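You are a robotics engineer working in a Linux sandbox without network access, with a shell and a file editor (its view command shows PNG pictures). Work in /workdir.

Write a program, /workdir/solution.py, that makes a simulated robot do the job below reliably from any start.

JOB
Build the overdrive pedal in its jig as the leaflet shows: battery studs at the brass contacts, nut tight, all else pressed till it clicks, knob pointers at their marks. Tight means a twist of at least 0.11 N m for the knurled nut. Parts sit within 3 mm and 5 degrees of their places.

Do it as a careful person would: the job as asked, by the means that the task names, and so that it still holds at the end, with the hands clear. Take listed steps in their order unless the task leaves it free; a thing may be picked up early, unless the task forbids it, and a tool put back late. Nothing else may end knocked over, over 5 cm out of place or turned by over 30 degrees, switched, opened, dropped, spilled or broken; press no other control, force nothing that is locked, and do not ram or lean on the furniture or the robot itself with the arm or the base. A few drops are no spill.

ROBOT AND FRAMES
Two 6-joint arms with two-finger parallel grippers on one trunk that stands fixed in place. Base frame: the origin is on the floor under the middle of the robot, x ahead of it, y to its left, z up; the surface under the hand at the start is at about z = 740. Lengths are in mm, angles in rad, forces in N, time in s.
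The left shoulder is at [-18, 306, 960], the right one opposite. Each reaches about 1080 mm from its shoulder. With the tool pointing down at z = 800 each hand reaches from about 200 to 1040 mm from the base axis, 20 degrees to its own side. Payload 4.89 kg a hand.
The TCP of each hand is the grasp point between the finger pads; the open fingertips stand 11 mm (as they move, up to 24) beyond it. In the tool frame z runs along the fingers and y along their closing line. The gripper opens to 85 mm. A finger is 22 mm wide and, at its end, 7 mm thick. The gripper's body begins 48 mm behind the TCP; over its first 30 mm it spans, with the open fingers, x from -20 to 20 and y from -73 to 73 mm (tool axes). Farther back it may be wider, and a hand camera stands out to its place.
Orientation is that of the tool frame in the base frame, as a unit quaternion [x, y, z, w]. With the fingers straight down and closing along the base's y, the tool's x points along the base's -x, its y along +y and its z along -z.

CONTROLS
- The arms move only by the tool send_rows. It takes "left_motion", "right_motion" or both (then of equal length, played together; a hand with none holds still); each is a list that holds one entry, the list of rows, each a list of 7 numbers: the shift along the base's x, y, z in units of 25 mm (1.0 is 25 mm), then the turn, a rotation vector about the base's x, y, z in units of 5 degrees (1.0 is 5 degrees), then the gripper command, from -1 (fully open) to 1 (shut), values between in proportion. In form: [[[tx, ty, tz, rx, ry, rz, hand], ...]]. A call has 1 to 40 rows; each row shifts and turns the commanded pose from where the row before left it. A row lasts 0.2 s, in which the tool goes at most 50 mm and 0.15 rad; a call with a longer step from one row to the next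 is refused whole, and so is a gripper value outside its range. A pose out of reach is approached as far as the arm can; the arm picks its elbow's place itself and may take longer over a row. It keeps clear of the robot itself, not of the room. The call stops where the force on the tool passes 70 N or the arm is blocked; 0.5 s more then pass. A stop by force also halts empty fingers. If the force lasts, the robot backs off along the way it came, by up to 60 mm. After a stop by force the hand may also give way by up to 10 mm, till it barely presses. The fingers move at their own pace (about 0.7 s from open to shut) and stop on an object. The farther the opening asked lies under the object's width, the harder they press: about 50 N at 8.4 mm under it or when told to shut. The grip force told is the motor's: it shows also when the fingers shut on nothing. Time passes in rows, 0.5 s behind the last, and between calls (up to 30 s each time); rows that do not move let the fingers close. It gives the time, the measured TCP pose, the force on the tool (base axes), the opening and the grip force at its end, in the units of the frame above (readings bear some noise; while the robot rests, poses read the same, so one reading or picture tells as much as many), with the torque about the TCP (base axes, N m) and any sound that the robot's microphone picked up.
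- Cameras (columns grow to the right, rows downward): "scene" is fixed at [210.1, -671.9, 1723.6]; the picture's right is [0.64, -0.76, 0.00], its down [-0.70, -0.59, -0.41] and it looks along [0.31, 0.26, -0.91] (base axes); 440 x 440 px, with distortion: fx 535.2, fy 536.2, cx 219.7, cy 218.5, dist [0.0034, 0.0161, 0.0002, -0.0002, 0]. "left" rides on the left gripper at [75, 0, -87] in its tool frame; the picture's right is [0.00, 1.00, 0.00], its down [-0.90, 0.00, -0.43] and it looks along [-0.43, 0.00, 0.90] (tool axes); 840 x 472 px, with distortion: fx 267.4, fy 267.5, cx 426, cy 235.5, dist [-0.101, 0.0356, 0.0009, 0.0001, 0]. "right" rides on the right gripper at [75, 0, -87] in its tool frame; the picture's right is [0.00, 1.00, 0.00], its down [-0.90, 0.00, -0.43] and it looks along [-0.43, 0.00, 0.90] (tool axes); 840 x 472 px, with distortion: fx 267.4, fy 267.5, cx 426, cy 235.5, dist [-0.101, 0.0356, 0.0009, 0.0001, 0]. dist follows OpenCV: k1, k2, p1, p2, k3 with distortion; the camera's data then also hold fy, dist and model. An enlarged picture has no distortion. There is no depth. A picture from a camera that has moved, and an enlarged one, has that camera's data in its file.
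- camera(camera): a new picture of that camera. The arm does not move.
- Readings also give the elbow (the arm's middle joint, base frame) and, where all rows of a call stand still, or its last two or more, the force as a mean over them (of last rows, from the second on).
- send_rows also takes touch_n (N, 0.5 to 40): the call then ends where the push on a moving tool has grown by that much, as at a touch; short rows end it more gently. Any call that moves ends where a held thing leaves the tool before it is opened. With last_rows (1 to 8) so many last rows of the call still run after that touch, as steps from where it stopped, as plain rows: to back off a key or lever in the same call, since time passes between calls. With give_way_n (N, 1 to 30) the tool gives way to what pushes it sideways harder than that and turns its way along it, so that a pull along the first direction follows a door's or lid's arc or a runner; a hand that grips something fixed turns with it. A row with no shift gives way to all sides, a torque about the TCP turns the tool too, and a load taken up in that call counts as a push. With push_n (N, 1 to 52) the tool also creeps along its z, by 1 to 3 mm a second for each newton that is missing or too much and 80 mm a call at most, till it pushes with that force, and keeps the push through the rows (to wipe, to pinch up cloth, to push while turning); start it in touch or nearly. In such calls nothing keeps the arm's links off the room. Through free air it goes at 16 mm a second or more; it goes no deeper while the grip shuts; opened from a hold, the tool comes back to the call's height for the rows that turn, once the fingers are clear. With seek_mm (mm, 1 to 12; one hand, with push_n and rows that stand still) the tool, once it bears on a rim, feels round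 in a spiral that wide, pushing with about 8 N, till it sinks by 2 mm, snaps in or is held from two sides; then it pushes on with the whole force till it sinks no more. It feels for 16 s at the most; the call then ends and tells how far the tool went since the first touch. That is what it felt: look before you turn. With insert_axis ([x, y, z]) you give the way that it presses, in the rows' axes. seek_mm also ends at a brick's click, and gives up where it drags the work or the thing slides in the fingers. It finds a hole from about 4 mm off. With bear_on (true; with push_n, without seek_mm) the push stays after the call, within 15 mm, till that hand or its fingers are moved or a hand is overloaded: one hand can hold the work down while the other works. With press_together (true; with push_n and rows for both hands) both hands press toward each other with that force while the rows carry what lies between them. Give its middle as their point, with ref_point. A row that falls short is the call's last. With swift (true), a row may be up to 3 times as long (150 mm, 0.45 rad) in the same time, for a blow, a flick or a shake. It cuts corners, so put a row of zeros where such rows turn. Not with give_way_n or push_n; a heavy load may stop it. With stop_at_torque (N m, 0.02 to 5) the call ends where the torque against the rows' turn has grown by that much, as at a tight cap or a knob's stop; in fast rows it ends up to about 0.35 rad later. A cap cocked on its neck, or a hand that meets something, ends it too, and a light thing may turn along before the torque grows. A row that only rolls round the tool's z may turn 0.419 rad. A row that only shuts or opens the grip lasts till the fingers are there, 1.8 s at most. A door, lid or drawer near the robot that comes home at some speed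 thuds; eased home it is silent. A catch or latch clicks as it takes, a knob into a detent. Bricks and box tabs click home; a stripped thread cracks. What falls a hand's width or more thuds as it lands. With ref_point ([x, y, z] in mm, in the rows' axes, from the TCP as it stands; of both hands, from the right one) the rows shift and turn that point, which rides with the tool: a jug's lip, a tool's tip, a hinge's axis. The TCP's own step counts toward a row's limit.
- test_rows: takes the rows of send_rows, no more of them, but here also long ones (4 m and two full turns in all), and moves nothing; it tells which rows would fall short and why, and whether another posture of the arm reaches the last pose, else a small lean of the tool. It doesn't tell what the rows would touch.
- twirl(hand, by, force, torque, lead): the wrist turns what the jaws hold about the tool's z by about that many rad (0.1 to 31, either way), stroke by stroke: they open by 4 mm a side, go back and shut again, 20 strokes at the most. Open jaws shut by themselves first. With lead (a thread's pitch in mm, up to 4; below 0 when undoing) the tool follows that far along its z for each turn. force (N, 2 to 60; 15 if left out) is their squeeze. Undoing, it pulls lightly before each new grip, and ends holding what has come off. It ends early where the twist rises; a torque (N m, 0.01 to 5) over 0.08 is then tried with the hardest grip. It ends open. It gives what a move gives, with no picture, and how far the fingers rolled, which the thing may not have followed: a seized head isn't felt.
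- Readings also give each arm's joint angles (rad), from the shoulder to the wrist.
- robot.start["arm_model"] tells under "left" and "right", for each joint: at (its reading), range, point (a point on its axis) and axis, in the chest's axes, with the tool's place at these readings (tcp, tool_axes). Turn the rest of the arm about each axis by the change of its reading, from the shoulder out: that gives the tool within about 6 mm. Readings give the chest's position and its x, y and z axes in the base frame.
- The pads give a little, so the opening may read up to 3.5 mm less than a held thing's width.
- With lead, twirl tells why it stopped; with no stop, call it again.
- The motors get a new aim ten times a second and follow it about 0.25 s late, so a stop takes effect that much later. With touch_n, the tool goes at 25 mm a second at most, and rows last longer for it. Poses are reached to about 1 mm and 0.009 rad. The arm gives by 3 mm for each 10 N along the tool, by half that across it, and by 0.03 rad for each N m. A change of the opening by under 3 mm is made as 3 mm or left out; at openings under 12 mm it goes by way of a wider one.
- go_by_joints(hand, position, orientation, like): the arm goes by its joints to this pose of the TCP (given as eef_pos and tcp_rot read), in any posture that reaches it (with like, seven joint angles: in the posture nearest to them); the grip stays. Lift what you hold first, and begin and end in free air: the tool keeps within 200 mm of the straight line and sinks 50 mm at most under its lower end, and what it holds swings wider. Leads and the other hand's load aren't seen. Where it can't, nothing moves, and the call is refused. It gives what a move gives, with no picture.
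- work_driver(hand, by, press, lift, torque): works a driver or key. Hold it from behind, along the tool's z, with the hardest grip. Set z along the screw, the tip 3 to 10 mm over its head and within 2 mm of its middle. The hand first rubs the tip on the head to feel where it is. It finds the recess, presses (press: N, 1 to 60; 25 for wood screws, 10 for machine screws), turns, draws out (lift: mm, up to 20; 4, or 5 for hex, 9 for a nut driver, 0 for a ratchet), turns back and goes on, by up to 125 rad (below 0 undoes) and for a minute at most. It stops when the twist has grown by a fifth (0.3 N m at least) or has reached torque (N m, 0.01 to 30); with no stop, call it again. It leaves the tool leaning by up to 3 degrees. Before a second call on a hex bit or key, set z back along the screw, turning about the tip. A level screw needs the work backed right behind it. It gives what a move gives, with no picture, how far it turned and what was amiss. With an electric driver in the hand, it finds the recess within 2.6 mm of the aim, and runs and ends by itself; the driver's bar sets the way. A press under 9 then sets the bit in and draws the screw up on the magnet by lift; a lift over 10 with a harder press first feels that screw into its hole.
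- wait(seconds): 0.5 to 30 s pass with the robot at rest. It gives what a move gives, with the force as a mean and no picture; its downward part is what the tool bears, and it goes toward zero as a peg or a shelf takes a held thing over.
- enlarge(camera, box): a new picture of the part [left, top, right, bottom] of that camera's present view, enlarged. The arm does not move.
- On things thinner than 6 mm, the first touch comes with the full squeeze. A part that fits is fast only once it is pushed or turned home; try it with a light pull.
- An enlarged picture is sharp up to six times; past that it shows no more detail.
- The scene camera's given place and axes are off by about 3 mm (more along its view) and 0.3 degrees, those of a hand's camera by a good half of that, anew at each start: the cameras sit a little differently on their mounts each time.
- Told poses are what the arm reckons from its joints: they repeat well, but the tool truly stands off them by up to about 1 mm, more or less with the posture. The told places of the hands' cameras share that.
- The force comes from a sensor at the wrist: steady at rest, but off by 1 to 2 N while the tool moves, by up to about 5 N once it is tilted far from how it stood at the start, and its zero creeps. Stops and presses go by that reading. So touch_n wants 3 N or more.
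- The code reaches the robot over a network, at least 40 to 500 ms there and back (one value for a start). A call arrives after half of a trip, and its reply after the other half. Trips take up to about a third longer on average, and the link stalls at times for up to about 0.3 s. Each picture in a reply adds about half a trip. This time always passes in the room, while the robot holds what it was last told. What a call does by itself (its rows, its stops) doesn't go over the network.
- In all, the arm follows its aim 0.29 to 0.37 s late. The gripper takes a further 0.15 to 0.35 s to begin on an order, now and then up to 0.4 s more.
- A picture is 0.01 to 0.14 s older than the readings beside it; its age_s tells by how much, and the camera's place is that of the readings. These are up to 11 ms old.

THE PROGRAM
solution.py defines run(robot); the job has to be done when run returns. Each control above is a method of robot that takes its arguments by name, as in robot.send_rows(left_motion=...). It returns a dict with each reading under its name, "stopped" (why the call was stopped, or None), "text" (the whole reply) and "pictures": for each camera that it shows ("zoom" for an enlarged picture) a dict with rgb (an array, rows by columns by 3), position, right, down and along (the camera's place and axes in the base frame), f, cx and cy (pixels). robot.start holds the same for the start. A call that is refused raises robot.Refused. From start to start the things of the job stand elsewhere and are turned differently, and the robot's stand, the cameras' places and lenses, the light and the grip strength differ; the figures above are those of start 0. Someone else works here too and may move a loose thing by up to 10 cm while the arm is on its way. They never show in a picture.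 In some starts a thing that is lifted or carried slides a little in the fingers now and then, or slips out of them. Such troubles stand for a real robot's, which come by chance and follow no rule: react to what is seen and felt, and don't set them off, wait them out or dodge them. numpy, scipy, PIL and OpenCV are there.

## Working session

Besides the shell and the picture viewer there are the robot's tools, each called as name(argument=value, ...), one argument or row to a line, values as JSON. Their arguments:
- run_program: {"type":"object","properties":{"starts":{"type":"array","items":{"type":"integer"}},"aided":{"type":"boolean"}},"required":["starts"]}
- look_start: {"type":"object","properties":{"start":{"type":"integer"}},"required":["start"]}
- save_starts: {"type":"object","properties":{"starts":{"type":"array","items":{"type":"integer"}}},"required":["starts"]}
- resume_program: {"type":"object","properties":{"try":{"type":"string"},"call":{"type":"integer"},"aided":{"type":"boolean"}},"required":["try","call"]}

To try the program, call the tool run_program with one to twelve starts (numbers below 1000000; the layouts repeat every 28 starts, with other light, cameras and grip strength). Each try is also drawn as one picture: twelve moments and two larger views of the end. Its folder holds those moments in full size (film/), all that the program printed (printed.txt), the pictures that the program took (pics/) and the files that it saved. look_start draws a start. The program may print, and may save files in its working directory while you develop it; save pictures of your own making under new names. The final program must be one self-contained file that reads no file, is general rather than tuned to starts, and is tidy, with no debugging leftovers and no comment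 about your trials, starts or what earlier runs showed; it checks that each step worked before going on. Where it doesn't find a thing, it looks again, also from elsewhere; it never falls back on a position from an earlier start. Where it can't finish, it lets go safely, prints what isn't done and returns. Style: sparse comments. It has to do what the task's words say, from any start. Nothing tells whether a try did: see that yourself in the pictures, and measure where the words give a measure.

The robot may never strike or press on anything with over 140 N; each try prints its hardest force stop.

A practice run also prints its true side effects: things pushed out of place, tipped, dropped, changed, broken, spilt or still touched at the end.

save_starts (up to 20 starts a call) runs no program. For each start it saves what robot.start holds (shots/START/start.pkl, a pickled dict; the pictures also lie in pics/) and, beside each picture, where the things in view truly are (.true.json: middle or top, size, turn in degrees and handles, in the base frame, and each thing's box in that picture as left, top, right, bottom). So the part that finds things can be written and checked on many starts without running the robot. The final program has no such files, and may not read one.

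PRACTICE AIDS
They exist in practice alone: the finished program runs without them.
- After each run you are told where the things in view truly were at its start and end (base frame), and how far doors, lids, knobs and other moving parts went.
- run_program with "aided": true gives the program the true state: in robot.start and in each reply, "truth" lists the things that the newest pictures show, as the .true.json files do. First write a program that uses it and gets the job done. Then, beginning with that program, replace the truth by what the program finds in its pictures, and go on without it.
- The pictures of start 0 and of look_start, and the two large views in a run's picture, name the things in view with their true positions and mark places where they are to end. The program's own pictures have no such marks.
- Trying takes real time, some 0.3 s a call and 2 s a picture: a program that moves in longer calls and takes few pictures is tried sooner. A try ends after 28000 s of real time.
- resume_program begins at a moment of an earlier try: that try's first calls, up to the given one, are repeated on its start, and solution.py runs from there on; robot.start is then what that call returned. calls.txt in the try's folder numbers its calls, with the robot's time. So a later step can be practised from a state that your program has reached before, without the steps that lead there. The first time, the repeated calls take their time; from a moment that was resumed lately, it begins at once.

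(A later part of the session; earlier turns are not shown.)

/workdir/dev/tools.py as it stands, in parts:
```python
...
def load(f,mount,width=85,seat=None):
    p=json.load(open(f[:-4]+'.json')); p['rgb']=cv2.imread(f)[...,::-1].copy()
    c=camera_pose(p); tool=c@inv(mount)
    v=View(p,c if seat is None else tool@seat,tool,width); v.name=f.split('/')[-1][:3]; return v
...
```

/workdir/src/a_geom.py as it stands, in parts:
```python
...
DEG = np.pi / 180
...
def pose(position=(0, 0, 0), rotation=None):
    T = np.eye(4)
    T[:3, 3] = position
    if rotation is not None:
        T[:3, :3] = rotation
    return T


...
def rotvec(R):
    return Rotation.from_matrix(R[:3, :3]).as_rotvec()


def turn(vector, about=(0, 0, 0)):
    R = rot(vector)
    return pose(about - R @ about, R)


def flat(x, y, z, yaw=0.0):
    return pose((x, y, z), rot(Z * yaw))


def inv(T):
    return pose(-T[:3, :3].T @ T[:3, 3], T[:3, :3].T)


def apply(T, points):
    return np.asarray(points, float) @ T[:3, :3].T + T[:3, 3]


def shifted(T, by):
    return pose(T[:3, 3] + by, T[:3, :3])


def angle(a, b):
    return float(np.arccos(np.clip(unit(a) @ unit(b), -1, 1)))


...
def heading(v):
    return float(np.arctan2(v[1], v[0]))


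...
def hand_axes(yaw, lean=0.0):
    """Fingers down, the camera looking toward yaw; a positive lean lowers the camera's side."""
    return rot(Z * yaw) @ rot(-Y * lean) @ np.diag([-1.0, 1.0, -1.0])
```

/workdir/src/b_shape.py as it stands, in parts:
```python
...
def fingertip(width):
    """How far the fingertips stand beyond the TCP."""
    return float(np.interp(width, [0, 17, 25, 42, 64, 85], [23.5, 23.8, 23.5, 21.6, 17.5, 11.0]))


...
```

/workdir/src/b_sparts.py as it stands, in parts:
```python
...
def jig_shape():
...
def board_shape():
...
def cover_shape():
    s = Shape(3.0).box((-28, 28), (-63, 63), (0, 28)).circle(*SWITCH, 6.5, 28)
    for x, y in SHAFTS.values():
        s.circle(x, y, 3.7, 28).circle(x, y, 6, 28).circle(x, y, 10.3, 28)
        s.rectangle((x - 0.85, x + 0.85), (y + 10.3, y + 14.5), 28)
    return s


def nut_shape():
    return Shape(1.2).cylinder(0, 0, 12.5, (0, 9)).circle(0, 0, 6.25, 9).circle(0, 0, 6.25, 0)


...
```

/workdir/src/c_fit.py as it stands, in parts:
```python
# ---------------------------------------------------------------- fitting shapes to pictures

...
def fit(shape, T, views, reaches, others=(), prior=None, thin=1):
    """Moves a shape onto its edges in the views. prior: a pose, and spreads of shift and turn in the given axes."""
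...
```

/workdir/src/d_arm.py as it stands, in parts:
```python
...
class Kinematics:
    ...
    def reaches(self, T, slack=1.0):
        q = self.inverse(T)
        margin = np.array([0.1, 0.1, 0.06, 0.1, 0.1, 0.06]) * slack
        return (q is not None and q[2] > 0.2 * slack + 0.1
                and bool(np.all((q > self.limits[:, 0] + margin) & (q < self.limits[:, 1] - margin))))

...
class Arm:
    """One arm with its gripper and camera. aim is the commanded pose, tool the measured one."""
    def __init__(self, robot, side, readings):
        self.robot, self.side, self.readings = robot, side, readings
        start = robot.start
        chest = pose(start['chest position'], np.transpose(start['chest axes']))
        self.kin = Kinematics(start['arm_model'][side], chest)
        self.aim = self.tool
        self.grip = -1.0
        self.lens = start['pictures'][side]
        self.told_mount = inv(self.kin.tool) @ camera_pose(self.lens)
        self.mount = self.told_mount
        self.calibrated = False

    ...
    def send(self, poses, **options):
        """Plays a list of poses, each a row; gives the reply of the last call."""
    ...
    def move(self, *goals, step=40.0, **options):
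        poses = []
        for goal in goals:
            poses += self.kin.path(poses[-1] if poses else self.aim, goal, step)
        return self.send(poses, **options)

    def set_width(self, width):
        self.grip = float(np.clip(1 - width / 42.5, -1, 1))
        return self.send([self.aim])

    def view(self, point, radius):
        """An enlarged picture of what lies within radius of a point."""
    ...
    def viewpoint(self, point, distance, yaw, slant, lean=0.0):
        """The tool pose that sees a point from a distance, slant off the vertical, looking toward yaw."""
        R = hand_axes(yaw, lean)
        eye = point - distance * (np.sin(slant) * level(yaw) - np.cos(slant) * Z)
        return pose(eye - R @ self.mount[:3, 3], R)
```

```bash
cd /workdir && cat dev/phys.py dev/tools.py build.py py
```

```text
import time
def show(T): return f'{np.round(T[:3,3],2)} yaw {np.degrees(heading(T[:3,0])):.1f} tilt {np.degrees(angle(T[:3,2],Z)):.1f}'
def extra(r):
    return ' | '.join(l for l in r['text'].split('\n') if not l.startswith(('left','right_','chest','t:','right joints')))+f" [t {r['t']} F {r['right_wrist_force']} w {r['right_grip_width']} ff {r['right_finger_force']}]"
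def run(robot):
    rd=dict(robot.start); L,A=Arm(robot,'left',rd),Arm(robot,'right',rd)
    TR={t['name']:t for t in robot.start['truth']}
    def tp(n):
        for t in rd.get('truth',[]): TR[t['name']]=t
        t=TR[n]; return flat(*t['centre'][:2],t['foot_top_z'][0],t['yaw']*DEG)
    L.move(pose((450,150,1080),hand_axes(0)),step=48)
    J=tp('pedal base plate'); jig=jig_shape(); V=[]
    for yaw,sl,lean in ((-70,35,5),(0,5,-10),(70,35,5)):
        A.move(A.viewpoint(J[:3,3],220,yaw*DEG,sl*DEG,lean*DEG)); V.append(A.view(J[:3,3],85))
    J,A.mount=adjust_mount(jig,J,V,A.mount); print('jig',show(J),np.round(A.mount[:3,3],2))
    built=jig_shape()
    def go(*g,**k):
        r=A.move(*g,**k); A.aim=shifted(A.aim,(A.tool-A.aim)[:3,3]*0.6); return r
    plan=[('circuit board',board_shape(),(0,-14.3,0),(0,0,12),(0,-17.5,8),18,X,6.5,45),
          ('amplifier chip',chip_shape(),(0,0,0),(0,1.3,16.5),(0,0,3.5),20,X,3,14),
          ('block battery',battery_shape(),(-1,0,0),(-1,-43.8,4.5),(1,0,11.5),46,X,11,30),
          ('pedal cover',cover_shape(),(0,0,0),(0,0,4.5),(0,0,17),56,X,51,70),
          ('knurled nut',nut_shape(),(0,0,0),(0,-17.5,32.5),(0,0,1.5),25,X,23,18),
          ('foot switch cap',cap_shape(),(0,0,0),(0,-17.5,46),(0,0,2),21,X,9,16),
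          ('red knob',knob_shape(),(0,0,0),(-15,46,33.5),(0,0,4),16.3,Y,13,14),
          ('blue knob',knob_shape(),(0,0,0),(15,46,33.5),(0,0,4),16.3,Y,13,14),
          ('yellow knob',knob_shape(),(0,0,0),(0,20,33.5),(0,0,4),16.3,X,13,14)]
    for n,shape,off,seat,gp,w,ax,travel,rad in plan:
        print('=====',n,rd['t'])
        rnd=n in('knurled nut','foot switch cap')
        for attempt in range(3):
            T0=tp(n); T=T0@pose(off); S=J@pose(seat)
            if rnd: T[:3,:3]=S[:3,:3]
            best=None
            for s in (1,-1):
              for sy in ((0,np.pi) if 'chip' in n else (0,)):
                G=pose(np.array(gp)+Z*fingertip(w),np.column_stack([np.cross(ax*s,-Z),ax*s,-Z])); S2=S@turn(Z*sy)
                if A.kin.reaches(T@G) and A.kin.reaches(S2@G):
                    c=abs(A.kin.inverse(T@G)[5])+abs(A.kin.inverse(S2@G)[5])
                    if best is None or c<best[0]: best=(c,G,S2)
            _,G,S=best
            A.grip=1-(w+9)/42.5
            go(shifted(A.aim,Z*max(0,850-A.aim[2,3])),shifted(T@G,Z*(850-(T@G)[2,3])),shifted(T@G,Z*40))
            v=A.view(apply(T,shape.points.mean(0)),rad)
            if np.abs(tp(n)-T0).max()<2: break
            print('moved')
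        T=fit(shape,T,[v],[3,2,1.2,.7],prior=(T,(3,3,.3,.01,.01,.05),np.eye(3))); print('seen',show(T),support(shape,T,[v]))
        go(shifted(T@G,Z*12)); r=go(T@G,touch_n=8,step=5)
        r=A.set_width(0); print('grip',extra(r)); H=inv(A.tool)@T
        up=max(850,(S@G)[2,3]+travel+20)
        go(shifted(A.aim,Z*(up-A.aim[2,3])),shifted(S@G,Z*(up-(S@G)[2,3])),shifted(S@G,Z*(travel+5)))
        v=A.view(apply(A.tool@H,shape.points.mean(0)),max(rad,45))
        P=fit(shape,v.tool@H,[v],[2,1.2,.7],prior=(v.tool@H,(2,.3,.5,.01,.05,.02),v.tool[:3,:3])); H2=inv(v.tool)@P
        print('held shift',show(inv(H)@H2),support(shape,P,[v]))
        J2=fit(built,J,[v],[1.5,1,.6],others=[(shape,P)],prior=(J,(.7,.7,.2,.002,.002,.005),np.eye(3))); print('jig shift',show(inv(J)@J2),support(built,J2,[v],[(shape,P)]))
        S=J2@inv(J)@S
        if rnd: S=S@turn(Z*heading((inv(S)@P)[:3,0]))
        goal=S@inv(H2); A.aim=A.tool
        def rel(): return show(inv(S)@A.tool@H2)
        r=go(shifted(goal,Z*(travel+2))); print('hover',rel())
        r=A.move(shifted(goal,-Z*2),touch_n=6,step=2.5); print('touch',rel(),extra(r))
        if 'nut' in n:
            r=A.send([A.aim]*3,push_n=8); print('push',rel(),extra(r))
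            for i in range(3):
                r=A.call('twirl',hand='right',by=31,force=20,torque=0.15,lead=1.5); A.aim=A.tool; print('twirl',rel(),extra(r))
                if (inv(S)@A.tool@H2)[2,3]<1: break
            A.grip=1-(w+6)/42.5
        else:
            for f in (15,45):
                r=A.send([A.aim]*5,push_n=f); print('push',f,rel(),extra(r))
            A.set_width(w+5)
        go(shifted(A.aim,Z*45))
        v=A.view(S[:3,3]+Z*5,max(rad,30))
        P=fit(shape,S,[v],[3,2,1.2,.7],others=[(built,J2)],prior=(S,(.3,.3,5,.05,.05,.05),np.eye(3))); print('final',show(inv(J2)@P),support(shape,P,[v],[(built,J2)]),[t for t in rd['truth'] if t['name']==n])
        built.include(shape,np.array(seat))
    go(shifted(A.aim,Z*50))
import sys,json,glob,time
sys.path.insert(0,'/workdir')
from solution import *
def load(f,mount,width=85,seat=None):
    p=json.load(open(f[:-4]+'.json')); p['rgb']=cv2.imread(f)[...,::-1].copy()
    c=camera_pose(p); tool=c@inv(mount)
    v=View(p,c if seat is None else tool@seat,tool,width); v.name=f.split('/')[-1][:3]; return v
def draw(view,items,zoom=1.0,pad=12,gamma=0.7,size=None):
    im=(255*(view.rgb[...,::-1]/255.)**gamma).astype(np.uint8)
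    trs=[]
    for it in items:
        t=Trace(view,it[0],it[1],it[2] if len(it)>2 else ())
        if len(t.points): t.lay(it[1]); trs.append(t)
    if trs:
        uv=np.vstack([t.uv for t in trs]); lo=np.maximum(uv.min(0)-pad,0).astype(int); hi=(uv.max(0)+pad).astype(int)
    else: lo=np.array([0,0]); hi=np.array(im.shape[1::-1])
    im=im[lo[1]:hi[1],lo[0]:hi[0]]
    if size: zoom=size/max(im.shape[:2])
    im=cv2.resize(im,None,fx=zoom,fy=zoom,interpolation=cv2.INTER_CUBIC)
    for k,t in enumerate(trs):
        for u in t.uv:
            q=((u-lo+0.5)*zoom-0.5)*16; cv2.circle(im,(int(q[0]),int(q[1])),14,[(255,0,255),(0,255,0),(0,128,255)][k%3],-1,cv2.LINE_AA,4)
    return im
def sheet(ims,out,cols):
    H=max(i.shape[0] for i in ims);W=max(i.shape[1] for i in ims)
    ims=[cv2.copyMakeBorder(i,0,H-i.shape[0]+2,0,W-i.shape[1]+2,0) for i in ims]
    while len(ims)%cols: ims.append(np.zeros_like(ims[0]))
    cv2.imwrite(out,np.vstack([np.hstack(ims[i:i+cols]) for i in range(0,len(ims),cols)]))
def show(T): return f'{np.round(T[:3,3],2)} yaw {np.degrees(heading(T[:3,0])):.2f} tilt {np.degrees(angle(T[:3,2],Z)):.2f}'
def refine_dims(make,P,T,views,free,its=6,reach=(1.5,1.2,1,0.8,0.6,0.6)):
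    P=dict(P)
    for it in range(its):
        s=make(P); T=fit(s,T,views,[reach[it]],prior=(pose(T[:3,3],swing(T[:3,2],Z)@T[:3,:3]),(20,20,0.001,.001,.001,.4),np.eye(3)))
        H=np.eye(len(free)+3)*0.5; g=np.zeros(len(free)+3)
        for v in views:
            eye=apply(inv(T),v.eye); p0,t0=s.edges(eye)
            tr=Trace(v,s,T); idx=[int(np.argmin(np.abs(p0-p).sum(1))) for p in tr.points]
            off,st=tr.search(T,reach[it]); pull=tr.pull()
            J=[]
            for k in free:
                Q=dict(P); Q[k]+=1e-4; p1,_=make(Q).edges(eye)
                J.append((((p1-p0)[idx]/1e-4)@T[:3,:3].T*pull).sum(1))
            J=np.column_stack(J+[pull[:,0],pull[:,1],np.cross(tr.world-T[:3,3],pull)[:,2]]); W=J.T*trust(off,st,reach[it]*1.5); H+=W@J; g+=W@off
        d=np.linalg.solve(H,g)
        for k,x in zip(free,d): P[k]+=x
        T=shifted(turn(Z*d[-1],T[:3,3])@T,(d[-3],d[-2],0))
    return P,T
import glob,sys
s=''.join(open(f).read() for f in sorted(glob.glob('src/*.py')))
for f in sys.argv[1:]: s+='\n'+open(f).read()
open('solution.py','w').write(s)
#!/bin/bash
cd /workdir; PYTHONPATH=$PYTHONPATH:/workdir exec python3 "$@"
```

```bash
cd /workdir && cat runs/009_start23/printed.txt; cat runs/009_start23/calls.txt | cut -c1-160; ls runs/009_start23 runs/009_start23/pics | head -60
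```

```text
jig [ 516.26 -520.15  751.43] yaw -90.1 tilt 0.0 [ 76.22   0.14 -87.78]
===== circuit board 10.2
seen [ 472.8  -378.65  750.93] yaw -178.8 tilt 0.1 (0.5814903000749537, 311)
grip  [t 20.6 F [-0.7, 0.4, -0.5] w 18.0 ff 53.0]
held shift [-0.53  0.69 -0.02] yaw -1.6 tilt 0.3 (0.549377316831201, 95)
jig shift [ 0.34  0.12 -0.03] yaw 0.0 tilt 0.0 (0.5531765689329771, 65)
hover [-0.13  1.02  8.92] yaw 0.0 tilt 0.5
touch [0.07 0.82 0.42] yaw 0.0 tilt 0.5 stopped in row 5 (right hand): the force on the tool changed by as much as was asked; the commanded pose now lies on the row's line, as far along as the tool got [t 27.5 F [-0.4, -0.3, 0.2] w 18.0 ff 52.9]
push 15 [ 0.43  0.84 -0.09] yaw 0.0 tilt 0.9  [t 29.2 F [-3.9, 1.0, 12.8] w 18.0 ff 53.3]
push 45 [ 0.59  0.94 -0.49] yaw 0.0 tilt 0.9  [t 30.9 F [-9.5, 3.8, 45.0] w 18.0 ff 52.9]
final [ 0.02  0.34 13.77] yaw 0.2 tilt 0.2 (0.592939921638527, 204) [{'name': 'circuit board', 'centre': [531.0, -521.0, 786.0], 'size': [46.0, 81.0, 43.0], 'yaw': -90.0, 'tilt': 0, 'foot_top_z': [764.0, 807.0]}]
===== amplifier chip 34.1
seen [ 378.22 -501.49  751.03] yaw -111.6 tilt 0.1 (0.7579537065844286, 153)
grip  [t 39.9 F [0.0, -0.2, -0.6] w 20.1 ff 52.7]
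held shift [-0.43  0.87  0.07] yaw -0.1 tilt 0.7 (0.315982957144047, 119)
jig shift [ 0.1   0.63 -0.15] yaw 0.3 tilt 0.0 (0.48381842656211316, 353)
hover [-0.23 -0.37  8.  ] yaw -0.1 tilt 0.2
touch [-0.65  0.09  2.61] yaw -0.1 tilt 0.3 stopped in row 3 (right hand): the force on the tool changed by as much as was asked; the commanded pose now lies on the row's line, as far along as the tool got [t 44.4 F [0.3, -0.6, 3.1] w 20.1 ff 52.2]
push 15 [-0.39  0.44  2.21] yaw -0.1 tilt 0.2  [t 46.1 F [-2.3, -0.1, 14.0] w 20.1 ff 52.7]
push 45 [ 0.01  0.14 -1.49] yaw -0.1 tilt 0.2 heard: snap, snap [t 47.8 F [-7.5, 2.9, 40.7] w 20.1 ff 52.0]
final [-0.04  1.3  16.58] yaw -0.3 tilt 1.3 (0.6770791582077963, 47) [{'name': 'amplifier chip', 'centre': [518.0, -520.0, 773.0], 'size': [20.0, 9.0, 9.0], 'yaw': -90.0, 'tilt': 0, 'foot_top_z': [768.0, 777.0]}]
===== block battery 51.5
seen [ 524.29 -228.08  750.79] yaw 123.4 tilt 0.2 (0.641708002255968, 138)
grip  [t 58.8 F [-0.4, -0.4, 2.6] w 45.9 ff 52.5]
held shift [ 0.15 -0.24 -0.62] yaw -0.2 tilt 0.5 (0.5639205947953397, 126)
jig shift [ 0.36 -0.17 -0.24] yaw 0.1 tilt 0.0 (0.5635925636639415, 213)
hover [ 0.85  0.17 14.11] yaw -0.4 tilt 0.1
touch [ 0.11 -0.14  0.3 ] yaw -0.4 tilt 0.1 stopped in row 7 (right hand): the force on the tool changed by as much as was asked; the commanded pose now lies on the row's line, as far along as the tool got [t 69.4 F [0.7, -0.4, 1.0] w 45.9 ff 52.4]
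push 15 [ 0.18 -0.04 -0.2 ] yaw -0.4 tilt 0.6  [t 71.1 F [-2.3, 2.1, 13.3] w 45.9 ff 52.4]
push 45 [ 0.18  0.26 -0.3 ] yaw -0.6 tilt 0.9  [t 72.8 F [-8.2, 6.3, 45.4] w 45.9 ff 52.6]
final [ -1.14 -43.59   3.04] yaw -0.2 tilt 0.5 (0.7153701277671948, 94) [{'name': 'block battery', 'centre': [474.0, -521.0, 764.0], 'size': [46.0, 26.0, 17.0], 'yaw': -90.0, 'tilt': 0, 'foot_top_z': [756.0, 773.0]}]
===== pedal cover 76.1
seen [ 458.41 -635.55  751.67] yaw -25.4 tilt 0.1 (0.7465445016018167, 225)
grip  [t 88.1 F [0.1, 0.0, -0.1] w 56.1 ff 51.5]
held shift [ 0.21 -0.33  0.11] yaw -0.0 tilt 0.2 (0.6969913614982179, 65)
jig shift [0. 0. 0.] yaw -0.0 tilt 0.0 (0.0, 0)
hover [ 0.85 -0.62 53.05] yaw -0.2 tilt 0.4
touch [ 0.86 -0.13  2.25] yaw -0.2 tilt 0.3 stopped in row 23 (right hand): the force on the tool changed by as much as was asked; the commanded pose now lies on the row's line, as far along as the tool got [t 97.5 F [-0.5, -0.3, 0.5] w 56.1 ff 52.7]
push 15 [ 0.65 -0.06  0.95] yaw -0.2 tilt 0.1 heard: snap [t 99.2 F [-3.1, 0.2, 12.7] w 56.1 ff 52.6]
push 45 [0.93 0.28 0.45] yaw -0.2 tilt 0.5  [t 100.9 F [-8.6, 3.0, 43.0] w 56.1 ff 53.1]
final [ 0.78 -0.14  5.62] yaw -0.2 tilt 0.6 (0.6793695524740884, 195) [{'name': 'pedal cover', 'centre': [517.0, -521.0, 770.0], 'size': [56.0, 126.0, 28.0], 'yaw': -90.0, 'tilt': 0, 'foot_top_z': [756.0, 784.0]}]
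===== knurled nut 104.1
seen [ 436.73 -730.87  751.21] yaw -90.1 tilt 0.3 (0.7780242671932251, 145)
grip  [t 110.3 F [-0.2, -0.3, 0.2] w 24.8 ff 53.3]
held shift [-0.93  0.13  0.24] yaw 0.0 tilt 0.6 (0.7564981823837188, 110)
jig shift [0.85 0.58 0.17] yaw -0.2 tilt 0.0 (0.5700384710365399, 105)
hover [ 0.09 -0.13 25.25] yaw 0.0 tilt 0.2
touch [ 0.09 -0.03  9.85] yaw 0.0 tilt 0.2 stopped in row 8 (right hand): the force on the tool changed by as much as was asked; the commanded pose now lies on the row's line, as far along as the tool got [t 116.1 F [-0.2, -0.3, 0.5] w 24.8 ff 52.9]
push [-0.01  0.12  9.65] yaw -0.1 tilt 0.3  [t 117.4 F [-2.4, 1.1, 7.8] w 24.8 ff 53.0]
twirl [-0.14 -0.29  7.14] yaw 179.9 tilt 0.7 fingers rolled: 18.85 | strokes: 7 [t 184.3 F [-0.5, 0.1, 0.0] w 37.5 ff 0.1]
twirl [-0.64  0.21  5.65] yaw 179.9 tilt 0.2 fingers rolled: 15.708 | strokes: 6 [t 248.8 F [-0.5, 0.0, -0.9] w 37.5 ff 0.1]
twirl [-0.57  0.29  5.94] yaw -119.1 tilt 0.5 heard: pop, pop | fingers rolled: 2.234 | strokes: 3 | stopped: the twist at the wrist rose to the torque asked for [t 275.3 F [0.0, -0.7, -0.1] w 37.2 ff 0.1]
final [ -0.33 -17.62  34.42] yaw 0.1 tilt 1.4 (0.6578531395889535, 135) [{'name': 'knurled nut', 'centre': [499.0, -521.0, 790.0], 'size': [25.0, 25.0, 9.0], 'yaw': -90.0, 'tilt': 0, 'foot_top_z': [786.0, 795.0]}]
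===== foot switch cap 277.0
seen [ 467.66 -784.62  751.  ] yaw -90.1 tilt 0.1 (0.7328796437203191, 149)
grip  [t 285.4 F [0.3, 0.0, 0.3] w 20.8 ff 52.4]
held shift [-0.19  0.12  0.2 ] yaw -0.0 tilt 0.4 (0.6783301414373302, 113)
jig shift [0.38 1.08 0.21] yaw 0.3 tilt 0.0 (0.5089600707950259, 187)
hover [ 0.07  0.12 10.85] yaw 0.0 tilt 0.1
touch [ 0.27 -0.07  3.25] yaw 0.0 tilt 0.1 stopped in row 6 (right hand): the force on the tool changed by as much as was asked; the commanded pose now lies on the row's line, as far along as the tool got [t 290.9 F [-1.1, 0.0, 1.7] w 20.8 ff 53.1]
push 15 [ 0.22 -0.47  2.25] yaw 0.0 tilt 0.1  [t 292.6 F [-5.0, 0.6, 14.7] w 20.8 ff 52.8]
push 45 [ 0.42  0.08 -5.25] yaw 0.0 tilt 0.1 heard: snap [t 294.3 F [-8.4, 3.0, 37.8] w 20.5 ff 52.9]
final [  0.08 -17.77  47.92] yaw -0.3 tilt 0.3 (0.7517884026745354, 149) [{'name': 'foot switch cap', 'centre': [499.0, -521.0, 805.0], 'size': [21.0, 21.0, 12.0], 'yaw': -111.0, 'tilt': 0, 'foot_top_z': [799.0, 811.0]}]
===== red knob 297.5
seen [ 550.47 -716.68  751.29] yaw -106.9 tilt 0.2 (0.7242200863517915, 233)
grip  [t 305.6 F [0.5, 0.1, 0.1] w 16.4 ff 52.6]
held shift [0.51 0.35 0.28] yaw 0.2 tilt 0.6 (0.5692813240739134, 133)
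jig shift [ 0.35  0.52 -0.08] yaw 0.0 tilt 0.0 (0.4252715114940746, 434)
hover [-0.27 -0.57 15.33] yaw -0.2 tilt 0.5
touch [-0.34  0.69  2.83] yaw -0.2 tilt 0.4 stopped in row 7 (right hand): the force on the tool changed by as much as was asked; the commanded pose now lies on the row's line, as far along as the tool got [t 311.2 F [0.0, -0.6, 2.4] w 16.4 ff 53.0]
push 15 [-0.47  2.17  1.63] yaw -0.2 tilt 0.4  [t 312.9 F [2.1, 1.3, 14.2] w 16.4 ff 52.8]
push 45 [ 0.31  2.   -1.17] yaw -0.1 tilt 0.3 heard: snap [t 314.6 F [-4.2, 0.5, 41.8] w 16.7 ff 52.1]
final [-15.27  46.33  37.28] yaw 1.5 tilt 0.3 (0.6957425587135047, 233) [{'name': 'red knob', 'centre': [563.0, -506.0, 795.0], 'size': [16.0, 16.0, 16.0], 'yaw': -92.0, 'tilt': 0, 'foot_top_z': [787.0, 803.0]}]
===== blue knob 318.2
seen [ 605.45 -720.39  751.25] yaw 157.9 tilt 0.2 (0.6879572142633216, 233)
grip  [t 325.2 F [-0.7, 0.4, 0.3] w 16.4 ff 52.4]
held shift [-0.91 -0.4   0.39] yaw -0.0 tilt 0.9 (0.5381331538968475, 136)
jig shift [-0.39  0.31  0.12] yaw -0.1 tilt 0.2 (0.3944862089142657, 582)
hover [ 0.18 -0.35 14.45] yaw 0.2 tilt 0.2
touch [1.2  0.46 2.85] yaw 0.2 tilt 0.2 stopped in row 7 (right hand): the force on the tool changed by as much as was asked; the commanded pose now lies on the row's line, as far along as the tool got [t 332.9 F [-0.4, 0.1, 2.0] w 16.4 ff 52.8]
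push 15 [1.92 1.88 1.26] yaw 0.2 tilt 0.5  [t 334.6 F [2.6, -1.5, 14.9] w 16.4 ff 53.2]
push 45 [ 1.51  1.71 -1.65] yaw 0.2 tilt 0.5 heard: snap [t 336.3 F [-2.6, 1.1, 41.6] w 16.7 ff 53.4]
final [15.13 45.95 35.91] yaw 1.1 tilt 1.2 (0.5782135719166401, 231) [{'name': 'blue knob', 'centre': [563.0, -536.0, 795.0], 'size': [16.0, 16.0, 16.0], 'yaw': -87.0, 'tilt': 0, 'foot_top_z': [787.0, 803.0]}]
===== yellow knob 340.6
seen [ 530.75 -789.78  751.24] yaw 177.1 tilt 0.3 (0.68135463094259, 195)
grip  [t 350.6 F [-0.2, -0.2, 0.1] w 16.4 ff 52.5]
held shift [0.11 0.65 0.4 ] yaw 0.0 tilt 0.5 (0.47957863427402664, 148)
jig shift [0.76 1.1  0.33] yaw 0.0 tilt 0.0 (0.44238481158371534, 247)
hover [1.000e-02 1.000e-02 1.457e+01] yaw 0.0 tilt 0.3
touch [0.41 0.31 3.47] yaw 0.0 tilt 0.3 stopped in row 7 (right hand): the force on the tool changed by as much as was asked; the commanded pose now lies on the row's line, as far along as the tool got [t 357.4 F [-0.2, 0.1, 0.4] w 16.4 ff 52.8]
push 15 [0.57 0.67 3.07] yaw 0.0 tilt 0.3  [t 359.1 F [-3.3, 1.5, 15.5] w 16.4 ff 52.6]
push 45 [ 0.57  0.42 -0.93] yaw 0.0 tilt 0.3 heard: snap, snap, snap [t 360.8 F [-8.0, 3.3, 39.8] w 16.4 ff 52.6]
final [ 0.11 19.62 34.7 ] yaw 0.4 tilt 0.1 (0.6035092575302061, 195) [{'name': 'yellow knob', 'centre': [537.0, -521.0, 794.0], 'size': [16.0, 16.0, 16.0], 'yaw': -90.0, 'tilt': 0, 'foot_top_z': [786.0, 802.0]}]
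1 1.9 s send_rows
2 4.6 s send_rows
3 4.7 s enlarge
4 7.4 s send_rows
5 7.5 s enlarge
6 10.2 s send_rows
7 10.2 s enlarge
8 16.7 s send_rows
9 16.8 s enlarge
10 17.7 s send_rows
11 19.0 s send_rows
12 20.6 s send_rows
13 24.7 s send_rows
14 24.7 s enlarge
15 25.7 s send_rows
16 27.5 s send_rows
17 29.2 s send_rows
18 30.9 s send_rows
19 33.0 s send_rows
20 34.1 s send_rows
21 34.1 s enlarge
22 36.1 s send_rows
23 36.1 s enlarge
24 37.1 s send_rows
25 38.4 s send_rows
26 39.9 s send_rows
27 42.1 s send_rows
28 42.2 s enlarge
29 43.2 s send_rows
30 44.4 s send_rows
31 46.1 s send_rows
32 47.8 s send_rows
33 50.4 s send_rows
34 51.5 s send_rows
35 51.5 s enlarge
36 54.4 s send_rows
37 54.4 s enlarge
38 55.4 s send_rows
39 56.6 s send_rows
40 58.8 s send_rows
41 66.1 s send_rows
42 66.1 s enlarge
43 67.1 s send_rows
44 69.4 s send_rows
45 71.1 s send_rows
46 72.8 s send_rows
47 75.0 s send_rows
48 76.1 s send_rows
49 76.1 s enlarge
50 83.9 s send_rows
51 83.9 s enlarge
52 84.9 s send_rows
53 86.2 s send_rows
54 88.1 s send_rows
55 91.2 s send_rows
56 91.3 s enlarge
57 92.2 s send_rows
58 97.5 s send_rows
59 99.2 s send_rows
60 100.9 s send_rows
61 103.0 s send_rows
62 104.1 s send_rows
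63 104.1 s enlarge
64 106.5 s send_rows
65 106.5 s enlarge
66 107.6 s send_rows
67 108.9 s send_rows
68 110.3 s send_rows
69 112.8 s send_rows
70 112.9 s enlarge
71 113.9 s send_rows
72 116.1 s send_rows
73 117.4 s send_rows
74 184.3 s twirl
75 248.8 s twirl
76 275.3 s twirl
77 277.0 s send_rows
78 277.0 s enlarge
79 281.6 s send_rows
80 281.6 s enlarge
81 282.6 s send_rows
82 283.9 s send_rows
83 285.4 s send_rows
84 288.1 s send_rows
85 288.1 s enlarge
86 289.1 s send_rows
87 290.9 s send_rows
88 292.6 s send_rows
89 294.3 s send_rows
90 296.4 s send_rows
91 297.5 s send_rows
92 297.6 s enlarge
93 301.7 s send_rows
94 301.8 s enlarge
95 302.7 s send_rows
96 304.1 s send_rows
97 305.6 s send_rows
98 308.1 s send_rows
99 308.1 s enlarge
100 309.1 s send_rows
101 311.2 s send_rows
102 312.9 s send_rows
103 314.6 s send_rows
104 317.1 s send_rows
105 318.2 s send_rows
106 318.3 s enlarge
107 321.4 s send_rows
108 321.5 s enlarge
109 322.4 s send_rows
110 323.7 s send_rows
111 325.2 s send_rows
112 329.7 s send_rows
113 329.7 s enlarge
114 330.7 s send_rows
115 332.9 s send_rows
116 334.6 s send_rows
117 336.3 s send_rows
118 339.5 s send_rows
119 340.6 s send_rows
120 340.6 s enlarge
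121 346.8 s send_rows
122 346.8 s enlarge
123 347.8 s send_rows
124 349.1 s send_rows
125 350.6 s send_rows
126 354.4 s send_rows
127 354.5 s enlarge
128 355.5 s send_rows
129 357.4 s send_rows
130 359.1 s send_rows
131 360.8 s send_rows
132 363.0 s send_rows
133 364.1 s send_rows
134 364.1 s enlarge
135 365.2 s send_rows
runs/009_start23:
calls.txt
film
film.png
pics
printed.txt
solution.py

runs/009_start23/pics:
000_left.json
000_left.png
000_right.json
000_right.png
000_scene.json
000_scene.png
003_zoom.json
003_zoom.png
006_zoom.json
006_zoom.png
008_zoom.json
008_zoom.png
011_zoom.json
011_zoom.png
017_zoom.json
017_zoom.png
025_zoom.json
025_zoom.png
028_zoom.json
028_zoom.png
034_zoom.json
034_zoom.png
042_zoom.json
042_zoom.png
045_zoom.json
045_zoom.png
051_zoom.json
051_zoom.png
059_zoom.json
059_zoom.png
062_zoom.json
062_zoom.png
068_zoom.json
068_zoom.png
077_zoom.json
077_zoom.png
079_zoom.json
079_zoom.png
085_zoom.json
085_zoom.png
097_zoom.json
097_zoom.png
099_zoom.json
099_zoom.png
104_zoom.json
104_zoom.png
112_zoom.json
112_zoom.png
114_zoom.json
114_zoom.png
120_zoom.json
```

View /workdir/start0/pics/000_scene.png

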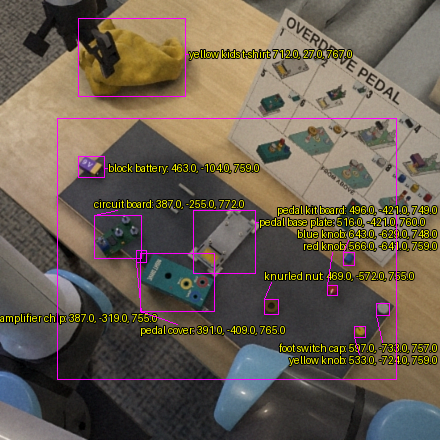

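```bash
cd /workdir && cat > dev/mkres.py <<'EOF'
# usage: ./py dev/mkres.py START -> writes dev/_res.py with the start data that a resumed try lacks
import sys,pickle,numpy as np
s=pickle.load(open(f'/workdir/shots/{sys.argv[1]}/start.pkl','rb'))
def pl(o):
    if isinstance(o,dict): return {k:pl(v) for k,v in o.items() if k!='rgb'}
    if isinstance(o,(list,tuple,np.ndarray)): return [pl(v) for v in o]
    if isinstance(o,np.generic): return o.item()
    return o
d={k:pl(s[k]) for k in ('arm_model','pictures','chest position','chest axes')}
open('/workdir/dev/_res.py','w').write('RES='+repr(d)+'''
def patch(robot):
    print('start keys',[k for k in robot.start])
    for k,v in RES.items():
        if k=='pictures' or k not in robot.start: robot.start[k]=v
    for c in ('left','right'): robot.start['pictures'][c]['rgb']=np.zeros((472,840,3),np.uint8)
def show(T): return f'{np.round(T[:3,3],2)} yaw {np.degrees(heading(T[:3,0])):.1f} tilt {np.degrees(angle(T[:3,2],Z)):.1f}'
def extra(r):
    return ' | '.join(l for l in r['text'].split('\\n') if not l.startswith(('left','right_','chest','t:','right joints')))+f" [t {r['t']} F {r['right_wrist_force']} M {r['right_moment']} w {r['right_grip_width']} ff {r['right_finger_force']}]"
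''')
print(list(s.keys()))
EOF
./py dev/mkres.py 23
cat > dev/e1.py <<'EOF'
def run(robot):
    patch(robot)
    rd=dict(robot.start); A=Arm(robot,'right',rd); A.mount=pose((76.22,.14,-87.78),A.mount[:3,:3]); A.grip=1
    J=flat(516.26,-520.15,751.2,-90.1*DEG)
    print(robot.start['text'])
    def rel(): return np.round(apply(inv(J),apply(A.tool,Z*fingertip(A.width))),2)
    def meas(tag):
        V=[]
        for yaw in (-50,50):
            A.move(A.viewpoint(J[:3,3],200,yaw*DEG,45*DEG,15*DEG)); V.append(A.view(J[:3,3]+Z*15,70))
        S=J@pose((0,0,12)); B=fit(board_shape(),S,V,[3,2,1.2,.7,.5],others=[(jig_shape(),J)])
        J2=fit(jig_shape(),J,V,[2,1.2,.7,.5],others=[(board_shape(),B)])
        D=inv(J2)@B
        print(tag,'jig',show(J2),'board',show(D),np.round(np.degrees(rotvec(D)),2),[t for t in rd.get('truth',[]) if 'circuit' in t['name']])
    r=A.send([A.aim]*8,push_n=52); print('52',rel(),extra(r))
    A.set_width(24); A.move(shifted(A.aim,Z*60)); meas('after cube')
    A.grip=1
    G=J@pose((0,1.8,12+7.2+23.6),hand_axes(np.pi)); 
    if not A.kin.reaches(G): G=G@turn(Z*np.pi)
    A.move(shifted(G,Z*60),shifted(G,Z*6))
    r=A.move(shifted(G,-Z*3),touch_n=6,step=2.5); print('touch',rel(),extra(r))
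    for f in (10,15,20,25,30,35,40,45,52):
        r=A.send([A.aim]*3,push_n=f); print(f,rel(),extra(r))
    A.move(shifted(A.aim,Z*60)); meas('after socket')
EOF
python3 build.py dev/_res.py dev/e1.py
```

```text
['stopped', 'text', 't', 'left_eef_pos', 'left_tcp_rot', 'left_wrist_force', 'left_moment', 'left_grip_width', 'left_finger_force', 'left_joint angles', 'left_elbow', 'right_eef_pos', 'right_tcp_rot', 'right_wrist_force', 'right_moment', 'right_grip_width', 'right_finger_force', 'right_joint angles', 'right_elbow', 'chest position', 'chest axes', 'pictures', 'arm_model']
```

resume_program(
  try="009_start23",
  call=17,
  aided=true,
)

```text
start 23: the program ran to its end; ended at 65 s after 23 calls; force stops 0; side effects: none; picture: runs/010_start23/film.png
truly, at the start (base frame, mm): block battery middle [523.0, -228.0, 759.0], turned 123.0 degrees; circuit board middle [473.0, -393.0, 772.0], turned -179.0 degrees; amplifier chip middle [378.0, -502.0, 755.0], turned -111.0 degrees; pedal cover middle [458.0, -636.0, 765.0], turned -25.0 degrees; knurled nut middle [436.0, -731.0, 755.0], turned -90.0 degrees; foot switch cap middle [467.0, -785.0, 757.0], turned -116.0 degrees; red knob middle [550.0, -717.0, 759.0], turned -109.0 degrees; yellow knob middle [530.0, -790.0, 759.0], turned 177.0 degrees; blue knob middle [605.0, -721.0, 759.0], turned 160.0 degrees; pedal base plate middle [516.0, -521.0, 760.0], turned -90.0 degrees; pedal kit board middle [496.0, -521.0, 749.0], turned -90.0 degrees; yellow kids t-shirt middle [712.0, -73.0, 767.0], its own corners (two of the hem, then the upper outer ends) [[643.0, -57.0, 741.0], [778.0, 37.0, 747.0], [789.0, -99.0, 742.0], [710.0, -86.0, 741.0]], the middle of its top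 edge [774.0, -101.0, 746.0], 20% lying open
truly, at the end (base frame, mm): block battery middle [523.0, -228.0, 759.0], turned 123.0 degrees; circuit board middle [531.0, -521.0, 785.0], turned -90.0 degrees; amplifier chip middle [378.0, -502.0, 755.0], turned -111.0 degrees; pedal cover middle [458.0, -636.0, 765.0], turned -25.0 degrees; knurled nut middle [437.0, -731.0, 755.0], turned -90.0 degrees; foot switch cap middle [468.0, -785.0, 757.0], turned -116.0 degrees; red knob middle [550.0, -717.0, 759.0], turned -109.0 degrees; yellow knob middle [531.0, -790.0, 759.0], turned 177.0 degrees; blue knob middle [605.0, -721.0, 759.0], turned 160.0 degrees; pedal base plate middle [517.0, -521.0, 760.0], turned -90.0 degrees; pedal kit board middle [496.0, -521.0, 749.0], turned -90.0 degrees; pedal leaflet middle [803.0, -532.0, 873.0], turned -76.0 degrees
1080.0]
left_tcp_rot: [0.0, 1.0, 0.0, 0.0]
left_wrist_force: [0.4, 0.1, 0.3]
left_mean force: [0.44, 0.26, 0.24]
left_moment: [0.0, 0.06, 0.02]
left_grip_width: 85.2
left_finger_force: 0.0
left_joint angles: [0.319, -0.075, 0.0, 1.805, 1.728, 1.571, 0.319]
left_elbow: [27.0, 423.1, 1384.0]
right_eef_pos: [498.1, -521.0, 795.4]
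right_tcp_rot: [-0.011, 1.0, 0.002, 0.008]
right_wrist_force: [-3.9, 1.0, 12.8]
right_mean force: [-3.49, 0.96, 11.39]
right_moment: [0.1, -0.19, -0.06]
right_grip_width: 18.0
right_finger_force: 52.4
right_joint angles: [-0.536, 0.281, 0.0, 2.3, 2.592, 1.559, -0.557]
right_elbow: [165.2, -473.8, 1368.1]
right joints allow a turn about the tool's z of: [3.491, -2.443]
chest position: [-0.2, 0.2, 960.0]
chest axes: [[1.0, 0.0, 0.0003], [0.0, 1.0, -0.0003], [-0.0003, 0.0003, 1.0]]
52 [  1.13 -17.47  19.24]  [t 31.5 F [-10.5, 4.8, 51.8] M [0.08, 0.2, -0.15] w 18.0 ff 52.6]
after cube jig [ 516.79 -520.05  751.24] yaw -89.9 tilt 0.4 board [ 0.63  0.33 13.19] yaw 0.4 tilt 0.8 [-0.13 -0.82  0.35] [{'name': 'circuit board', 'centre': [531.0, -521.0, 786.0], 'size': [46.0, 81.0, 43.0], 'yaw': -89.0, 'tilt': 0, 'foot_top_z': [764.0, 807.0]}]
touch [ 0.05  0.74 25.  ] stopped in row 3 (right hand): the force on the tool changed by as much as was asked; the commanded pose now lies on the row's line, as far along as the tool got [t 44.2 F [0.1, -0.5, 0.8] M [0.07, 0.02, 0.0] w 0.0 ff 43.0]
10 [ 0.05  0.94 24.4 ]  [t 45.5 F [-1.7, 0.4, 10.8] M [0.11, 0.09, -0.01] w 0.0 ff 42.8]
15 [ 0.11  1.01 24.3 ]  [t 46.8 F [-3.1, 0.9, 15.8] M [0.13, 0.15, -0.01] w 0.0 ff 42.8]
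20 [ 0.11  1.01 24.3 ]  [t 48.1 F [-3.6, 1.1, 21.0] M [0.18, 0.27, 0.0] w 0.0 ff 42.5]
25 [ 0.15  1.07 24.3 ]  [t 49.4 F [-4.8, 1.5, 26.3] M [0.23, 0.29, -0.02] w 0.0 ff 43.6]
30 [ 0.25  1.17 24.2 ]  [t 50.7 F [-5.6, 2.3, 31.2] M [0.2, 0.38, -0.04] w 0.0 ff 42.3]
35 [ 0.21  1.24 24.2 ]  [t 51.9 F [-6.3, 2.2, 36.7] M [0.27, 0.48, -0.03] w 0.0 ff 43.2]
40 [ 0.31  1.34 24.2 ]  [t 53.2 F [-7.1, 2.6, 41.8] M [0.29, 0.54, -0.02] w 0.0 ff 42.9]
45 [ 0.41  1.37 24.3 ]  [t 54.5 F [-7.8, 2.9, 44.0] M [0.31, 0.54, -0.04] w 0.0 ff 42.4]
52 [ 0.08  1.41 23.8 ] heard: snap [t 55.8 F [-8.5, 4.5, 51.2] M [0.34, 0.64, -0.03] w 0.0 ff 41.9]
after socket jig [ 516.82 -520.58  751.52] yaw -90.1 tilt 0.3 board [ 0.26  0.47 11.33] yaw 0.1 tilt 1.2 [-0.7 -1.   0.1] [{'name': 'circuit board', 'centre': [531.0, -521.0, 785.0], 'size': [46.0, 81.0, 43.0], 'yaw': -90.0, 'tilt': 0, 'foot_top_z': [763.0, 806.0]}]
```

```bash
cd /workdir
cat > dev/e2.py <<'EOF'
def run(robot):
    patch(robot)
    rd=dict(robot.start); A=Arm(robot,'right',rd); A.mount=pose((76.22,.14,-87.78),A.mount[:3,:3]); A.grip=1-37/42.5
    J=flat(516.8,-520.5,751.2,-90.1*DEG)
    print(robot.start['text'][-700:])
    def rel(): return np.round(apply(inv(J),apply(A.tool,Z*fingertip(A.width))),2), round(rd['right_joint angles'][-1],2)
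    def roll(a,step=0.4,**k):
        n=int(np.ceil(abs(a)/step)); T=A.aim
        return A.send([T@turn(Z*a*(i+1)/n) for i in range(n)],**k)
    q=rd['right_joint angles'][-1]
    r=roll(-2.6-q); print('back',rel(),extra(r))
    r=A.set_width(0); print('grip',rel(),extra(r))
    for i in range(40):
        r=roll(0.3 if i<4 else 0.08); print(i,rel(),extra(r))
        if abs(r['right_moment'][2])>0.3 or 'pop' in r['text']: break
    A.set_width(37)
    r=A.move(shifted(A.aim,Z*60)); print(extra(r))
    V=[]
    for yaw in (-50,50):
        A.move(A.viewpoint(J[:3,3],200,yaw*DEG,55*DEG,25*DEG)); V.append(A.view(J[:3,3]+Z*15,70))
    for n,s,at in (('cover',cover_shape(),(0,0,4.5)),('nut',nut_shape(),(0,-17.5,32.5))):
        print(n,show(inv(J)@fit(s,J@pose(at),V,[3,2,1.2,.7,.5])))
    print(rd['truth'])
EOF
python3 build.py dev/_res.py dev/e2.py
```

```text
(no output)
```

resume_program(
  try="009_start23",
  call=75,
  aided=true,
)

```text
start 23: the program ran to its end; ended at 300 s after 48 calls; force stops 0; side effects: none; picture: runs/011_start23/film.png
truly, at the start (base frame, mm): block battery middle [523.0, -228.0, 759.0], turned 123.0 degrees; circuit board middle [473.0, -393.0, 772.0], turned -179.0 degrees; amplifier chip middle [378.0, -502.0, 755.0], turned -111.0 degrees; pedal cover middle [458.0, -636.0, 765.0], turned -25.0 degrees; knurled nut middle [436.0, -731.0, 755.0], turned -90.0 degrees; foot switch cap middle [467.0, -785.0, 757.0], turned -116.0 degrees; red knob middle [550.0, -717.0, 759.0], turned -109.0 degrees; yellow knob middle [530.0, -790.0, 759.0], turned 177.0 degrees; blue knob middle [605.0, -721.0, 759.0], turned 160.0 degrees; pedal base plate middle [516.0, -521.0, 760.0], turned -90.0 degrees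; pedal kit board middle [496.0, -521.0, 749.0], turned -90.0 degrees; yellow kids t-shirt middle [712.0, -73.0, 767.0], its own corners (two of the hem, then the upper outer ends) [[643.0, -57.0, 741.0], [778.0, 37.0, 747.0], [789.0, -99.0, 742.0], [710.0, -86.0, 741.0]], the middle of its top edge [774.0, -101.0, 746.0], 20% lying open
truly, at the end (base frame, mm): block battery middle [474.0, -521.0, 764.0], turned -91.0 degrees; circuit board middle [531.0, -521.0, 785.0], turned -90.0 degrees; amplifier chip middle [518.0, -521.0, 773.0], turned -91.0 degrees; pedal cover middle [517.0, -521.0, 770.0], turned -91.0 degrees; knurled nut middle [499.0, -521.0, 789.0], turned 2.0 degrees; foot switch cap middle [468.0, -785.0, 757.0], turned -116.0 degrees; red knob middle [551.0, -717.0, 759.0], turned -109.0 degrees; yellow knob middle [531.0, -790.0, 759.0], turned 177.0 degrees; blue knob middle [606.0, -721.0, 759.0], turned 160.0 degrees; pedal base plate middle [517.0, -521.0, 760.0], turned -90.0 degrees; pedal kit board middle [496.0, -521.0, 749.0], turned -90.0 degrees; pedal leaflet middle [803.0, -532.0, 873.0], turned -76.0 degrees
07)  [t 285.9 F [-2.2, -0.1, 5.2] M [0.04, -0.21, 0.16] w 8.4 ff 53.0]
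35 (array([  1.65, -17.59,  43.55]), 1.15)  [t 286.8 F [-3.0, -0.5, 5.2] M [0.06, -0.19, 0.12] w 8.4 ff 52.8]
36 (array([  1.51, -17.64,  43.56]), 1.23)  [t 287.7 F [-1.6, 0.7, 5.1] M [-0.05, -0.02, 0.15] w 8.1 ff 52.8]
37 (array([  1.48, -17.67,  43.56]), 1.31)  [t 288.6 F [-2.0, 0.0, 5.4] M [0.04, -0.13, 0.18] w 8.4 ff 52.1]
38 (array([  1.43, -17.77,  43.56]), 1.39)  [t 289.5 F [-2.7, 0.5, 5.9] M [-0.06, -0.2, 0.17] w 8.4 ff 52.7]
39 (array([  1.3 , -17.76,  43.55]), 1.47)  [t 290.4 F [-2.6, 0.5, 4.7] M [0.0, -0.18, 0.16] w 8.4 ff 52.6]
 [t 293.4 F [-0.5, 0.1, -0.6] M [0.0, -0.08, -0.02] w 36.9 ff 0.1]
cover [-0.43  0.33  5.35] yaw -0.6 tilt 0.6
nut [  0.6  -17.42  34.41] yaw -5.3 tilt 1.2
[{'name': 'block battery', 'centre': [474.0, -521.0, 764.0], 'size': [46.0, 26.0, 17.0], 'yaw': -91.0, 'tilt': 0, 'foot_top_z': [756.0, 773.0]}, {'name': 'circuit board', 'centre': [531.0, -521.0, 785.0], 'size': [46.0, 81.0, 43.0], 'yaw': -90.0, 'tilt': 0, 'foot_top_z': [763.0, 806.0]}, {'name': 'amplifier chip', 'centre': [518.0, -521.0, 773.0], 'size': [20.0, 9.0, 9.0], 'yaw': -91.0, 'tilt': 0, 'foot_top_z': [768.0, 777.0]}, {'name': 'pedal cover', 'centre': [517.0, -521.0, 770.0], 'size': [56.0, 126.0, 28.0], 'yaw': -91.0, 'tilt': 0, 'foot_top_z': [756.0, 784.0]}, {'name': 'knurled nut', 'centre': [499.0, -521.0, 789.0], 'size': [25.0, 25.0, 9.0], 'yaw': 2.0, 'tilt': 0, 'foot_top_z': [785.0, 794.0]}, {'name': 'foot switch cap', 'centre': [468.0, -785.0, 757.0], 'size': [21.0, 21.0, 12.0], 'yaw': -116.0, 'tilt': 0, 'foot_top_z': [751.0, 763.0]}, {'name': 'red knob', 'centre': [551.0, -717.0, 759.0], 'size': [16.0, 16.0, 16.0], 'yaw': -109.0, 'tilt': 0, 'foot_top_z': [751.0, 767.0]}, {'name': 'yellow knob', 'centre': [531.0, -790.0, 759.0], 'size': [16.0, 16.0, 16.0], 'yaw': 177.0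, 'tilt': 0, 'foot_top_z': [751.0, 767.0]}, {'name': 'blue knob', 'centre': [606.0, -721.0, 759.0], 'size': [16.0, 16.0, 16.0], 'yaw': 160.0, 'tilt': 0, 'foot_top_z': [751.0, 767.0]}, {'name': 'pedal base plate', 'centre': [517.0, -521.0, 760.0], 'size': [56.0, 126.0, 18.0], 'yaw': -90.0, 'tilt': 0, 'foot_top_z': [751.0, 769.0]}, {'name': 'pedal kit board', 'centre': [496.0, -521.0, 749.0], 'size': [660.0, 250.0, 18.0], 'yaw': -90.0, 'tilt': 0, 'foot_top_z': [740.0, 758.0]}, {'name': 'pedal leaflet', 'centre': [803.0, -532.0, 873.0], 'size': [420.0, 193.0, 265.0], 'yaw': -76.0, 'tilt': 0, 'foot_top_z': [740.0, 1005.0]}]
```

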